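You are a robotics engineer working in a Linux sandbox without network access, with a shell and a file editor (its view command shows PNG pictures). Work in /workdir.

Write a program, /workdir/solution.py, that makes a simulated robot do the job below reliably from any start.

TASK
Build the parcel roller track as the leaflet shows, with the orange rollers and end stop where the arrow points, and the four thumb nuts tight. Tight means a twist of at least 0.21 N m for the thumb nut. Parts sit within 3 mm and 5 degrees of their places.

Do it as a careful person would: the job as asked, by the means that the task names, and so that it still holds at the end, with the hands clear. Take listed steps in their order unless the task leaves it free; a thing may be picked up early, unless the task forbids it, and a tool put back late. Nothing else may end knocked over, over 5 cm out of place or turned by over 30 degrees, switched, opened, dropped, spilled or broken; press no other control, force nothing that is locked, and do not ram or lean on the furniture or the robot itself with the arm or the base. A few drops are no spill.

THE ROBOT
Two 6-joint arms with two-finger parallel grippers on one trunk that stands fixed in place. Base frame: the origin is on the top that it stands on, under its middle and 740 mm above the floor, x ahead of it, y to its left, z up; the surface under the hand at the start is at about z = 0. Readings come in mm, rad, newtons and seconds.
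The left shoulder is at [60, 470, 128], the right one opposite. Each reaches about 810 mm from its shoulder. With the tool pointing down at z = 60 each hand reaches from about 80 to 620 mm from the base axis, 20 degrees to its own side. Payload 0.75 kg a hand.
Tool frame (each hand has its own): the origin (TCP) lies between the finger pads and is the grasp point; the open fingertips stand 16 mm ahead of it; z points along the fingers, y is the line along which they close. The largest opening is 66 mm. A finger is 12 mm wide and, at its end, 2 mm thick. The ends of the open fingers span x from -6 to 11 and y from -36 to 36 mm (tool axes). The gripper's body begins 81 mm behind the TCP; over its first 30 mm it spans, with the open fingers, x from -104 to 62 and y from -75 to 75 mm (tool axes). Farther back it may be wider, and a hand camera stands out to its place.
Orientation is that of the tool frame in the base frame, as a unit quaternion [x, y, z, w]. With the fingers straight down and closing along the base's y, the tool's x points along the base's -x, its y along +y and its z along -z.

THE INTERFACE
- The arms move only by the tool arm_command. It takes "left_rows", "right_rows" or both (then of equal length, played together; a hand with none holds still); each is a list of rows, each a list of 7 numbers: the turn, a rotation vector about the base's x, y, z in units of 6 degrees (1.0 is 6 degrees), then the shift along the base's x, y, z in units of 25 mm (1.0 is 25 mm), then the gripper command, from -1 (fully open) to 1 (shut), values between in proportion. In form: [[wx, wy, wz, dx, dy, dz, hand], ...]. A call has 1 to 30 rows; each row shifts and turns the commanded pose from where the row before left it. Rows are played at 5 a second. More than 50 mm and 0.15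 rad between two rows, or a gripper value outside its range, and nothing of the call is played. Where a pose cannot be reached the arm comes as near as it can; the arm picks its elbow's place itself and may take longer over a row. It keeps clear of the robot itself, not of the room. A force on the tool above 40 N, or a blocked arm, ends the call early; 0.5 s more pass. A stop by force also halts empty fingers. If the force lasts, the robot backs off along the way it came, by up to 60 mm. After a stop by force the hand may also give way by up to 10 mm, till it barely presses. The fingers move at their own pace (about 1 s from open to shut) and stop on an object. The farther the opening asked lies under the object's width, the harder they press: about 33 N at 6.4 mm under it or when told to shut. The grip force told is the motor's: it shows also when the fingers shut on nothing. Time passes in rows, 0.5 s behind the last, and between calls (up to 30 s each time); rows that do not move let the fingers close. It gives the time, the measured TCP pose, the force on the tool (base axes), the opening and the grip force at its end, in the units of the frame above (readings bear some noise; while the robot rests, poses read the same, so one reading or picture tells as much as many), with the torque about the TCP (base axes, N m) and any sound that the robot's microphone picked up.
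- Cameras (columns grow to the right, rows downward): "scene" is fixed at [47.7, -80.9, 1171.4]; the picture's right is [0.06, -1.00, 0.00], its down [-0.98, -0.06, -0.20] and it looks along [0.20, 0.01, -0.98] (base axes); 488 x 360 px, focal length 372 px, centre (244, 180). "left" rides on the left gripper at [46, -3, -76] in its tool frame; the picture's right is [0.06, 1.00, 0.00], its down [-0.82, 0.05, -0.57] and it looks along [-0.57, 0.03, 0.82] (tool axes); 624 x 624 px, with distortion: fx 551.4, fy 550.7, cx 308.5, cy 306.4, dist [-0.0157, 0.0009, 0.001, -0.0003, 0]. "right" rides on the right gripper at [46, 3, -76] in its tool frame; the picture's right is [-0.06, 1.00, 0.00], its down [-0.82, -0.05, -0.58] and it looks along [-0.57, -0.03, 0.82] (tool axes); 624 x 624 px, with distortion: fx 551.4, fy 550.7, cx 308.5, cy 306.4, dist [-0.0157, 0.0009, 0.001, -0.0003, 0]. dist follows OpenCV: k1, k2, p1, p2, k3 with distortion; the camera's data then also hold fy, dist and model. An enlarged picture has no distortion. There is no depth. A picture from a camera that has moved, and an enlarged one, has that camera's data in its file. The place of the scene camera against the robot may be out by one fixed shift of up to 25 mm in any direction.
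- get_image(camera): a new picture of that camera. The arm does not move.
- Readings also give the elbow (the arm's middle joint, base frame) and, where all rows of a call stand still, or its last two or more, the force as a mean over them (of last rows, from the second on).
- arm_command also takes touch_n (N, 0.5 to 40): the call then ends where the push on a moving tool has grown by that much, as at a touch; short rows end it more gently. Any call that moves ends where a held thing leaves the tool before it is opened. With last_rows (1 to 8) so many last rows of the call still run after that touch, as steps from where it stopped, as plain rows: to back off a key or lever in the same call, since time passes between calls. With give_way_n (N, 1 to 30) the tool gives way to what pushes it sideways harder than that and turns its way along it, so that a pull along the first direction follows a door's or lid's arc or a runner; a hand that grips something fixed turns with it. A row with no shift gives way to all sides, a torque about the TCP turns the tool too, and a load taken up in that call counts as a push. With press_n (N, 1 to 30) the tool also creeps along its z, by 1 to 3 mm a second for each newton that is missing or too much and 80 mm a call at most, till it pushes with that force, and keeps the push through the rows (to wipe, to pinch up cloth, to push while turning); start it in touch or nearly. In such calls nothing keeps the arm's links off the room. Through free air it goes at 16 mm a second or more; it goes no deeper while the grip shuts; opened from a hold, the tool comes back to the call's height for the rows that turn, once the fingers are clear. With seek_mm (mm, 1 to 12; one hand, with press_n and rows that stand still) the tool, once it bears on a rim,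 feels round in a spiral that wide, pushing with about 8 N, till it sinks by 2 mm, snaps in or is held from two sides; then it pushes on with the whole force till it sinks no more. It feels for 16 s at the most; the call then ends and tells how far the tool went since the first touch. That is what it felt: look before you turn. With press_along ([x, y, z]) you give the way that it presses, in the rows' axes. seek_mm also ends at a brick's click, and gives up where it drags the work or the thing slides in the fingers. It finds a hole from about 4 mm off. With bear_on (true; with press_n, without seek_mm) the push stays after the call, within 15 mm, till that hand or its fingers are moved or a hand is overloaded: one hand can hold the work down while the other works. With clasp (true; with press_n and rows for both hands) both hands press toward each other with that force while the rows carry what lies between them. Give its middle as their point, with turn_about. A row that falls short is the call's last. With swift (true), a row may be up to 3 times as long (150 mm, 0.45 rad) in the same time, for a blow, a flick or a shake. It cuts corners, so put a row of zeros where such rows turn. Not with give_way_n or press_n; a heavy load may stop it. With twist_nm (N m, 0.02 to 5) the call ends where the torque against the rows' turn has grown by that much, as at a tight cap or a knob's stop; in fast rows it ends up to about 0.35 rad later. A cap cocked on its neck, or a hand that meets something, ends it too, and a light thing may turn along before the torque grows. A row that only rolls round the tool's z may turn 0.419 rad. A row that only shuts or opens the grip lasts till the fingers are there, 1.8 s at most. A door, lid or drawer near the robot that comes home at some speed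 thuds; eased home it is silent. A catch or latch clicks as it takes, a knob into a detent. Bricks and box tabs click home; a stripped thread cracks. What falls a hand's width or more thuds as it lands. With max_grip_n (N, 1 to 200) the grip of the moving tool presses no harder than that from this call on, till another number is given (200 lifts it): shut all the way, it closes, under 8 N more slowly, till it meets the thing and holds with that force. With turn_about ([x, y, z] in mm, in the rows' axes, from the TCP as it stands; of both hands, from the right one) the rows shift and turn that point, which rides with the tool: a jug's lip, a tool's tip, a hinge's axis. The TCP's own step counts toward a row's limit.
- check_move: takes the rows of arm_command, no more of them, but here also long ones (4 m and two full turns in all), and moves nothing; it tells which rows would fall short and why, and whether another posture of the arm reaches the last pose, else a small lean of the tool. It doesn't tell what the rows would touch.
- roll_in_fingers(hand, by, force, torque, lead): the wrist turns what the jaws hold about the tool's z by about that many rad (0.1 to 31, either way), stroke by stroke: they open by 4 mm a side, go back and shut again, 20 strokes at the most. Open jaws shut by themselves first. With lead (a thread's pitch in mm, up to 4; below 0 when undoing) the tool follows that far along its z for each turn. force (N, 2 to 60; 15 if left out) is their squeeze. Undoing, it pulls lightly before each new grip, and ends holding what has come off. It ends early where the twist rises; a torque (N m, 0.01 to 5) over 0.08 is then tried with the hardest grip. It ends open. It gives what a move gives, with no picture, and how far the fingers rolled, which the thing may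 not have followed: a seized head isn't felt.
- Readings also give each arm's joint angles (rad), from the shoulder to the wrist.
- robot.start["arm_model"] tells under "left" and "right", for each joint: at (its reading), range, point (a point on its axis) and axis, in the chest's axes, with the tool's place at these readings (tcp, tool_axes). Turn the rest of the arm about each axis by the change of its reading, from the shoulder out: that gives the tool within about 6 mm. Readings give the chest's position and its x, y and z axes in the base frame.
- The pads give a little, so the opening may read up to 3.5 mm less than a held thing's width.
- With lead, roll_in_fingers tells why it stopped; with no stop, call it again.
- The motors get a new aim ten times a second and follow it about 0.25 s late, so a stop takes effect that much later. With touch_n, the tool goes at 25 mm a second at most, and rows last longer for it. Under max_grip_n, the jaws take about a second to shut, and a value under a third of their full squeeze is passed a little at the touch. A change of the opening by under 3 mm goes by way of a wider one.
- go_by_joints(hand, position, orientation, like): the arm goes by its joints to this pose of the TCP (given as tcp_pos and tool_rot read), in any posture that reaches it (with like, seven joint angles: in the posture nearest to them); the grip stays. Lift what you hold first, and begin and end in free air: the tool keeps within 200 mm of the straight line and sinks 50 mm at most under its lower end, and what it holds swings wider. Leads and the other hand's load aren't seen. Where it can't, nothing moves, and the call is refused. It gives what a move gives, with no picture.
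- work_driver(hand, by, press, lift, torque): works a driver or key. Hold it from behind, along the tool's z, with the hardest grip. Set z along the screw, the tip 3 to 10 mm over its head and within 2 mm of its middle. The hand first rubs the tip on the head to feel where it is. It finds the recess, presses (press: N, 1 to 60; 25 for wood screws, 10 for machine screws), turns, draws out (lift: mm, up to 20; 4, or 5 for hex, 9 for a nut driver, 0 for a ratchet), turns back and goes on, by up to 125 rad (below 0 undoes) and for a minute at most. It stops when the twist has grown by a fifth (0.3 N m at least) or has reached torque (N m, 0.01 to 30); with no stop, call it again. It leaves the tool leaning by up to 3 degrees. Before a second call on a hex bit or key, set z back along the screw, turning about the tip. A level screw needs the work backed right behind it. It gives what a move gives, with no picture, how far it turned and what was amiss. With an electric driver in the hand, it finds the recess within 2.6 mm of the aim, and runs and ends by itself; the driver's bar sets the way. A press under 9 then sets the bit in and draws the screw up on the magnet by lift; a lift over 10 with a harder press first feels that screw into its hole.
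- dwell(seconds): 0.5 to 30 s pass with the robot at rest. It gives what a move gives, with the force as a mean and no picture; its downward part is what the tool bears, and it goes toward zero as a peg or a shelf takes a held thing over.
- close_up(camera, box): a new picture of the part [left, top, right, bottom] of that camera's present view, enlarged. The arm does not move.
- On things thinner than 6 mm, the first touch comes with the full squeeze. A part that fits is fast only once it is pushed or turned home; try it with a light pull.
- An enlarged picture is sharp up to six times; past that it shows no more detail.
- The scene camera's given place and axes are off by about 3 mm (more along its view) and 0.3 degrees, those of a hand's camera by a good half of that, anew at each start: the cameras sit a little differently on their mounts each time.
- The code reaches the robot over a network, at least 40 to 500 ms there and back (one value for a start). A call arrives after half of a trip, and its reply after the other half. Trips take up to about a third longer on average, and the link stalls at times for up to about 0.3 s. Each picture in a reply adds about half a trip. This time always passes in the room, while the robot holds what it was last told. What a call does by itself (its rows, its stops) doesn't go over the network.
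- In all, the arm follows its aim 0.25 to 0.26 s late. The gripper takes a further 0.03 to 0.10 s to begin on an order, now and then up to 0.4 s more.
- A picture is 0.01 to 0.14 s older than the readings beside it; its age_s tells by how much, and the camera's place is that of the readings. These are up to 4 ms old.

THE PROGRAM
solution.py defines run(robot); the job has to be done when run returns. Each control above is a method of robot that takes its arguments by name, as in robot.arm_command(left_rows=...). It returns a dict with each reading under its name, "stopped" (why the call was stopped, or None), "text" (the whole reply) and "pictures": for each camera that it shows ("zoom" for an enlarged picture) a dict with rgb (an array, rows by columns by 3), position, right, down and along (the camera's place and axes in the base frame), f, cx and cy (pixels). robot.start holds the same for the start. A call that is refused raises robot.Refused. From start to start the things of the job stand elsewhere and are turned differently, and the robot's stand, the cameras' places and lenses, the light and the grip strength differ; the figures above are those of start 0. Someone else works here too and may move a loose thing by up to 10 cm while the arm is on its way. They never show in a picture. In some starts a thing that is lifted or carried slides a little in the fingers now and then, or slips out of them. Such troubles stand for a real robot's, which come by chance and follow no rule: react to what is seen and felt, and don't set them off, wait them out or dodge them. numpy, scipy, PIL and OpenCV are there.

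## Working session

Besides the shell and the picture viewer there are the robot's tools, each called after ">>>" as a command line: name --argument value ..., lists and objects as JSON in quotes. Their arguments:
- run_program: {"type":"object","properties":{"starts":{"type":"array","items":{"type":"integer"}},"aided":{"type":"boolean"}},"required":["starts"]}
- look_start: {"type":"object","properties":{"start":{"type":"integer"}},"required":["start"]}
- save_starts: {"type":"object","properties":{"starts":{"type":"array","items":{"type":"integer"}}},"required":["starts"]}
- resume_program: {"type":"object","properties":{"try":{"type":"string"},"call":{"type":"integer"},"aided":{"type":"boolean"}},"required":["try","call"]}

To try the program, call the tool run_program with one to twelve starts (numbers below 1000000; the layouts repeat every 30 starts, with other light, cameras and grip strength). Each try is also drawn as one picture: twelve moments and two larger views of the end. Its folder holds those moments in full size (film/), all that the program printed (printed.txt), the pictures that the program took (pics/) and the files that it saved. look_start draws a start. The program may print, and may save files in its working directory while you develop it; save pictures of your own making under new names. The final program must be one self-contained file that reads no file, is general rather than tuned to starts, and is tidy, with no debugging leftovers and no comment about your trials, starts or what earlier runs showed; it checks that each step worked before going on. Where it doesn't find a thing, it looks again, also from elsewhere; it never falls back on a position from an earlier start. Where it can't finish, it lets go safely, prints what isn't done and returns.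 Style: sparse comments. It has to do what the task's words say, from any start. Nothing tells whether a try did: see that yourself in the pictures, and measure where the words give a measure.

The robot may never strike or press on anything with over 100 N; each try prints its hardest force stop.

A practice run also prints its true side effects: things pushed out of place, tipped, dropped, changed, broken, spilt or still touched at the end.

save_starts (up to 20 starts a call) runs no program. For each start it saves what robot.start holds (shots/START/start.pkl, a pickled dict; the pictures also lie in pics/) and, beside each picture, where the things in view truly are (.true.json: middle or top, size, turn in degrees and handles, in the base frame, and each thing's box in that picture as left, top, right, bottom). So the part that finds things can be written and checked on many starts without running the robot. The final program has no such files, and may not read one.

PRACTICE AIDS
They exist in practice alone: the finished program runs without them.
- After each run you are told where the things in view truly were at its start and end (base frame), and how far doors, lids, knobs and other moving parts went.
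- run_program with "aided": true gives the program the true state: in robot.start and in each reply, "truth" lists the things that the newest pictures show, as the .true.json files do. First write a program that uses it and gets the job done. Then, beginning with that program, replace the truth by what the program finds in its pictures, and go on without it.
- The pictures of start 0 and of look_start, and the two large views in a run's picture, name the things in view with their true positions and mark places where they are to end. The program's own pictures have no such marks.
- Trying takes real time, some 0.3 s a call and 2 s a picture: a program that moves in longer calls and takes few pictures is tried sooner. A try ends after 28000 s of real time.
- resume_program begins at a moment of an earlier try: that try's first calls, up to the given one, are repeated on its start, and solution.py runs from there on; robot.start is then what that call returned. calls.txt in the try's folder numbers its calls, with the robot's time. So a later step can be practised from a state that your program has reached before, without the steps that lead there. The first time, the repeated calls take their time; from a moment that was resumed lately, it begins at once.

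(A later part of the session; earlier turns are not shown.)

```bash
cd /workdir; cat dev/lib.py dev/t1.py dev/k0.py dev/mont.py; cat solution.py
```

```text
import glob,pickle,time,sys
exec(''.join(open(f).read() for f in sorted(glob.glob('/workdir/src/*.py'))))
sys.path.insert(0,'/workdir/dev'); from mont import mont
np.set_printoptions(precision=2,suppress=True,linewidth=200)
NM={'track bed':'bed','notched rail':'rail','guide bar':'bar','spacer':'spacer','end stop':'stop','steel roller':'steel','brake roller':'orange','thumb nut':'nut'}
def draw(v,sc=1.5):
    im=cv2.resize(v.rgb[:,:,::-1],None,fx=sc,fy=sc,interpolation=cv2.INTER_CUBIC)
    if hasattr(v,'fit'):
        S,U,r,fit=v.fit
        for u,a,b in zip(U,r,fit): cv2.circle(im,tuple(np.round(((u+.5)*sc-.5)*16).astype(int)),16,(0,0,255) if b==0 else (0,255,0) if abs(a)<1 else (255,0,255),-1,cv2.LINE_AA,4)
    return im
exec(open('/workdir/dev/lib.py').read())
for n in eval(sys.argv[1]):
    D=pickle.load(open('runs/009_start%d/log.pkl'%n,'rb')); L=D['log']; W=World(D['start'])
    for a in W.arms.values(): a.read(L[0]['read'])
    t=time.time(); v=W.accept(stitch(L[0]['pic'],[l['pic'] for l in L if l['tag']=='tile'])); Pn=Plan(v,W.camera(v)[0]); print(n,v.size,W.whites,'%.2f'%(time.time()-t))
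    tr=D['start']['truth']
    for k in COUNT:
        t=time.time(); R=Pn.proposals(k); out=[]
        for T,s in R:
            d=[norm(T[:2,3]-x['centre'][:2]) for x in tr if NM[x['name']]==k]
            out.append('%s%.2f(%d,%d)'%('*' if d and min(d)<30 else '',s,*T[:2,3]))
        print('  ',k,'%.1fs'%(time.time()-t),' '.join(out))
    cv2.imwrite('view/a.png',mont([(255*Pn.map(m)[::-1,::-1,None].repeat(3,2)).astype(np.uint8) for m in ('shiny','cap','brass','dark','orange','red')],2))
exec(open('/workdir/src/a_base.py').read())
import pickle,time
IDX=[0,1,3,4,5,6]
class Arm:
    def __init__(s,name,start):
        s.name=name; s.side=1 if name=='left' else -1
        m=start['arm_model'][name]; pt=np.array(m['point']); s.shoulder=pt[1]+np.round(start['chest position'])
        s.L=(norm(pt[3]-pt[1]),norm(pt[5]-pt[3]),norm(m['tcp']-pt[5]))
        s.sign=np.array([m['axis'][0][2],1,1,m['axis'][0][2],1,m['axis'][0][2]])
        s.bend=np.arccos(unit(pt[3]-pt[1])@unit(pt[5]-pt[3])); s.bend=m['at'][3]-s.bend
        s.read(start); s.cmd=s.tool.copy(); s.grip=-1.
    def read(s,r):
        s.tool=pose(r[s.name+'_tcp_pos'],Rotation.from_quat(r[s.name+'_tool_rot']).as_matrix()); s.q=np.array(r[s.name+'_joint angles'])[IDX]*s.sign; s.a=s.ik(s.tool)
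    def fk(s,a):
        a=np.asarray(a).T
        return pose(s.shoulder)@turn('z',a[0])@turn('y',a[1]+s.bend)@shift(z=s.L[0])@turn('y',a[2]-s.bend)@shift(z=s.L[1])@turn('z',a[3])@turn('y',a[4])@turn('z',a[5])@shift(z=s.L[2])
    def ik(s,T):
        U,F,H=s.L; w=T[...,:3,3]-H*T[...,:3,2]-s.shoulder; a1=np.arctan2(w[...,1],w[...,0])
        with np.errstate(invalid='ignore'): g=np.arccos(((w*w).sum(-1)-U*U-F*F)/(2*U*F))
        b=np.arctan2(norm(w[...,:2]),w[...,2])-np.arctan2(F*np.sin(g),U+F*np.cos(g))
        M=turn('y',-b-g)@turn('z',-a1)@T
        return np.stack([a1,b-s.bend,g+s.bend,np.arctan2(M[...,1,2],M[...,0,2]),np.arccos(M[...,2,2]),np.arctan2(M[...,2,1],-M[...,2,0])],-1)
class X:
    def __init__(s,robot):
        s.r=robot; s.last=robot.start; s.A={h:Arm(h,robot.start) for h in('left','right')}; s.log=[]
    def send(s,P,**kw):
        rows={}
        for h,U in P.items():
            A=s.A[h]; rows[h]=[]
            for T in A.fk(np.array(U)):
                rows[h].append([*Rotation.from_matrix(T[:3,:3]@A.cmd[:3,:3].T).as_rotvec()/(6*DEG),*(T[:3,3]-A.cmd[:3,3])/25,A.grip]); A.cmd=T
        for i in range(0,len(U),30):
            s.last=s.r.arm_command(**{h+'_rows':[[float(v) for v in r] for r in R[i:i+30]] for h,R in rows.items()},**kw)
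            if s.last['stopped']: print('STOP',s.last['stopped'])
        s.note()
    def note(s):
        for A in s.A.values(): A.read(s.last)
        s.log.append(dict(t=s.last['time'],**{h:dict(u=A.ik(A.cmd),a=A.a,q=A.q,f=s.last[h+'_force'],m=s.last[h+'_moment']) for h,A in s.A.items()}))
    def go(s,**G):
        n=1; S={h:s.A[h].ik(s.A[h].cmd) for h in G}
        for h,a in G.items():
            T=s.A[h].fk(np.linspace(S[h],a,21)); n=max(n,int(np.ceil(max(norm(np.diff(T[:,:3,3],axis=0)).max()*20/42,max(norm(log6(inv(x)@y)[3:]) for x,y in zip(T,T[1:]))*20/.135))))
        s.send({h:np.linspace(S[h],a,n+1)[1:] for h,a in G.items()})
    def pic(s,cam,box=None,tag=''):
        r=s.r.get_image(camera=cam) if box is None else s.r.close_up(camera=cam,box=[int(b) for b in box])
        p=r['pictures'][cam if box is None else 'zoom']
        s.pics.append(dict(tag=tag,cam=cam,box=box,pic=p,read={k:v for k,v in s.last.items() if k not in('pictures','text')},truth=r.get('truth')))
        return p
    pics=[]
    def save(s): pickle.dump(dict(log=s.pics,moves=s.log,start=dict(s.r.start)),open('log.pkl','wb'))
if __name__=='__main__':
    S=pickle.load(open('shots/3/start.pkl','rb'))
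    for h in('left','right'):
        A=Arm(h,S); print(A.L,A.bend,A.shoulder,A.a-A.q,log6(inv(A.tool)@A.fk(A.a)))
import sys,pickle,cv2,numpy as np
def mont(ims,cols,size=None):
    if size: ims=[cv2.resize(i,(size,int(size*i.shape[0]/i.shape[1])),interpolation=cv2.INTER_AREA) for i in ims]
    H=max(i.shape[0] for i in ims); W=max(i.shape[1] for i in ims)
    rows=(len(ims)+cols-1)//cols; M=np.zeros((rows*H,cols*W,3),np.uint8)
    for k,i in enumerate(ims): M[k//cols*H:k//cols*H+i.shape[0],k%cols*W:k%cols*W+i.shape[1]]=i
    return M
if __name__=='__main__':
    L=pickle.load(open(sys.argv[1]+'/log.pkl','rb'))['log']
    idx=eval(sys.argv[2]); ims=[]
    for k in idx:
        im=L[k]['pic']['rgb'][:,:,::-1].copy(); cv2.putText(im,f"{k} {L[k]['tag']}",(5,20),0,0.6,(0,0,255),2); ims.append(im)
    cv2.imwrite('view/'+(sys.argv[5] if len(sys.argv)>5 else 'a')+'.png',mont(ims,int(sys.argv[3]),int(sys.argv[4]) if len(sys.argv)>4 and int(sys.argv[4]) else None))
import sys; sys.path.insert(0,'/workdir/dev')
from k0 import *
def run(robot):
    x=X(robot); rng=np.random.default_rng(int(robot.start['left_tcp_pos'][0]*10))
    bed=np.array([t for t in robot.start['truth'] if t['name']=='track bed'][0]['centre'])
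    park={h:A.ik(pose(A.shoulder*[1,1,0])@turn('z',A.side*90*DEG)@shift(230,0,270)@DOWN) for h,A in x.A.items()}
    x.go(**park); p=x.pic('scene')
    C=np.array([[a,b,0] for a in(50,650) for b in(-500,620)])-p['position']; z=C@p['along']
    u=np.clip(p['cx']+p['f']*(C@p['right'])/z,0,488); v=np.clip(p['cy']+p['f']*(C@p['down'])/z,0,360)
    nx=int(np.ceil((u.max()-u.min())/160)); ny=int(np.ceil((v.max()-v.min())/118))
    for a in np.linspace(u.min(),u.max()-163,nx):
        for b in np.linspace(v.min(),v.max()-120,ny): x.pic('scene',[a,b,a+163,b+120],'tile')
    for h,A in x.A.items():
        s=A.side
        for (tx,ty,az,pitch,roll,dist) in((0,0,-70,0,0,400),(0,40,-20,-15,12,300),(0,0,-130,-10,-12,300),(150,100,-20,10,0,380),(60,260,20,-15,-10,330),(20,380,100,-15,10,330)):
            for dd in range(0,200,20):
                T=flat(bed[0]+tx,bed[1]+s*(ty+dd),0,s*az*DEG)@turn('y',pitch*DEG)@turn('x',s*roll*DEG)@DOWN@shift(.57*dist-46,0,76-.82*dist)
                a=A.ik(T)
                if np.isfinite(a).all() and a[2]>.6 and a[2]<2.8 and .35<a[4]<2.15 and abs(a[5])<3 and T[0,3]>90: break
            else: print('skip',h,az); continue
            x.go(**{h:a}); x.pic(h)
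        a0=A.ik(shift(rng.uniform(200,420),s*rng.uniform(20,400),130)@DOWN); x.go(**{h:a0}); x.log[-1]['mark']=h
        for k in list(range(1,7))+list(range(5,-7,-1))+list(range(-5,7))+[0,-1,-2,-3,-4]:
            x.send({h:[a0+k*np.array([.002,.004,.004,.002,.002,.002])]})
        for k in range(3): x.last=robot.dwell(seconds=2); x.note()
        x.go(**{h:park[h]})
    x.save()
```

View /workdir/start0/pics/000_scene.png

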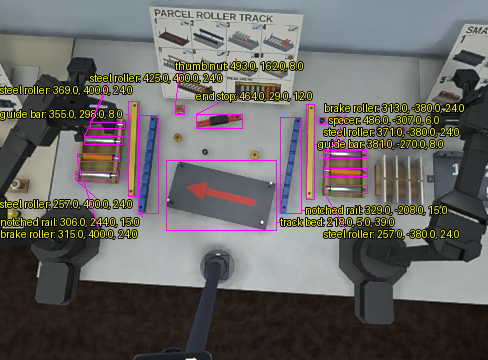

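```bash
cd /workdir; ls shots/0 shots/0/pics runs/009_start0 runs/009_start0/film; python3 - <<'E'
import pickle,json,numpy as np
D=pickle.load(open('runs/009_start0/log.pkl','rb'))
for t in D['start']['truth']: print(t)
print(D['start']['arm_model']['left'])
print([ (l['tag'],l['cam']) for l in D['log']])
E
cat runs/007_start0/calls.txt | head -40; ls runs/007_start0
```

```text
runs/009_start0:
calls.txt
film
film.png
log.pkl
pics
printed.txt
solution.py

runs/009_start0/film:
00_0s.png
01_10s.png
02_21s.png
03_32s.png
04_43s.png
05_55s.png
06_69s.png
07_81s.png
08_92s.png
09_103s.png
10_117s.png
11_123s.png

shots/0:
pics
start.pkl

shots/0/pics:
000_left.json
000_left.png
000_left.true.json
000_right.json
000_right.png
000_right.true.json
000_scene.json
000_scene.png
000_scene.true.json
{'name': 'track bed', 'centre': [218.0, 5.0, 39.0], 'size': [320.0, 150.0, 78.0], 'yaw': 80.0, 'tilt': 0, 'foot_top_z': [0.0, 78.0]}
{'name': 'notched rail', 'centre': [306.0, 244.0, 15.0], 'size': [312.0, 18.0, 30.0], 'yaw': 179.0, 'tilt': 0, 'foot_top_z': [0.0, 30.0]}
{'name': 'guide bar', 'centre': [355.0, 298.0, 8.0], 'size': [312.0, 16.0, 16.0], 'yaw': 4.0, 'tilt': 0, 'foot_top_z': [0.0, 16.0]}
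{'name': 'spacer', 'centre': [356.0, 67.0, 6.0], 'size': [19.0, 19.0, 12.0], 'yaw': -172.0, 'tilt': 0, 'foot_top_z': [0.0, 12.0]}
{'name': 'notched rail', 'centre': [329.0, -208.0, 15.0], 'size': [312.0, 18.0, 30.0], 'yaw': -7.0, 'tilt': 0, 'foot_top_z': [0.0, 30.0]}
{'name': 'guide bar', 'centre': [381.0, -270.0, 8.0], 'size': [312.0, 16.0, 16.0], 'yaw': 0.0, 'tilt': 0, 'foot_top_z': [0.0, 16.0]}
{'name': 'spacer', 'centre': [486.0, -307.0, 6.0], 'size': [19.0, 19.0, 12.0], 'yaw': -76.0, 'tilt': 0, 'foot_top_z': [0.0, 12.0]}
{'name': 'end stop', 'centre': [464.0, 29.0, 12.0], 'size': [26.0, 148.0, 24.0], 'yaw': 14.0, 'tilt': 0, 'foot_top_z': [0.0, 24.0]}
{'name': 'steel roller', 'centre': [257.0, 400.0, 24.0], 'size': [20.0, 20.0, 132.0], 'yaw': 0.0, 'tilt': 90, 'foot_top_z': [12.0, 36.0]}
{'name': 'steel roller', 'centre': [257.0, -380.0, 24.0], 'size': [20.0, 20.0, 132.0], 'yaw': 0.0, 'tilt': 90, 'foot_top_z': [12.0, 36.0]}
{'name': 'steel roller', 'centre': [369.0, 400.0, 24.0], 'size': [20.0, 20.0, 132.0], 'yaw': 0.0, 'tilt': 90, 'foot_top_z': [12.0, 36.0]}
{'name': 'steel roller', 'centre': [371.0, -380.0, 24.0], 'size': [20.0, 20.0, 132.0], 'yaw': 0.0, 'tilt': 90, 'foot_top_z': [12.0, 36.0]}
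{'name': 'steel roller', 'centre': [425.0, 400.0, 24.0], 'size': [20.0, 20.0, 132.0], 'yaw': 0.0, 'tilt': 90, 'foot_top_z': [12.0, 36.0]}
{'name': 'brake roller', 'centre': [315.0, 400.0, 24.0], 'size': [20.0, 20.0, 132.0], 'yaw': 0.0, 'tilt': 90, 'foot_top_z': [12.0, 36.0]}
{'name': 'brake roller', 'centre': [313.0, -380.0, 24.0], 'size': [20.0, 20.0, 132.0], 'yaw': 0.0, 'tilt': 90, 'foot_top_z': [12.0, 36.0]}
{'name': 'thumb nut', 'centre': [493.0, 162.0, 8.0], 'size': [28.0, 28.0, 15.0], 'yaw': -48.0, 'tilt': 0, 'foot_top_z': [0.0, 15.0]}
{'at': [0.6456, -0.08954, 0.0, 1.31441, -0.0007, 1.9319, 0.64438], 'range': [[-3.05433, 3.05433], [-1.81514, 1.22173], [0.0, 0.0], [0.03491, 3.10669], [-3.05433, 3.05433], [-1.8326, 2.19911], [-3.05433, 3.05433]], 'point': [[60.0, 470.0, -48.0], [60.0, 470.0, 0.0], [60.0, 470.0, 0.0], [85.9, 450.5, 304.2], [236.2, 337.2, 372.0], [311.4, 280.6, 405.9], [310.1, 281.7, 301.2]], 'axis': [[0.0, 0.0, -1.0], [0.6017, 0.7987, 0.0], [0.0, 0.0, 0.0], [0.6017, 0.7987, 0.0], [-0.7514, 0.5661, -0.3391], [0.6015, 0.7989, 0.0007], [0.0117, -0.0097, 0.9999]], 'slides': [False, False, False, False, False, False, False], 'tcp': [309.1, 282.6, 206.2], 'tool_axes': [[-0.9999, 0.0002, 0.0109], [0.0003, 1.0, 0.0097], [-0.0109, 0.0097, -0.9999]]}
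[('', 'scene'), ('tile', 'scene'), ('tile', 'scene'), ('tile', 'scene'), ('tile', 'scene'), ('tile', 'scene'), ('tile', 'scene'), ('', 'left'), ('', 'left'), ('', 'left'), ('', 'left'), ('', 'left'), ('', 'right'), ('', 'right'), ('', 'right'), ('', 'right'), ('', 'right')]
1 2.0 s arm_command
2 5.8 s arm_command
3 8.4 s arm_command
4 8.4 s get_image
5 8.6 s get_image
6 12.2 s arm_command
7 12.2 s get_image
8 12.3 s close_up
9 14.4 s arm_command
10 14.4 s get_image
11 16.6 s arm_command
12 16.7 s get_image
13 18.9 s arm_command
14 19.0 s get_image
15 19.1 s close_up
16 21.3 s arm_command
17 21.4 s get_image
18 23.4 s arm_command
19 23.5 s get_image
20 25.7 s arm_command
21 25.7 s get_image
22 28.0 s arm_command
23 28.0 s get_image
24 28.1 s close_up
25 31.2 s arm_command
26 33.0 s arm_command
27 33.9 s arm_command
28 34.9 s arm_command
29 34.9 s get_image
30 36.4 s arm_command
31 37.3 s arm_command
32 38.3 s arm_command
33 38.4 s get_image
34 40.5 s arm_command
35 40.6 s get_image
36 43.2 s arm_command
37 43.3 s get_image
38 44.9 s arm_command
39 50.3 s arm_command
40 50.3 s get_image
calls.txt
film
film.png
log.pkl
pics
printed.txt
solution.py
```

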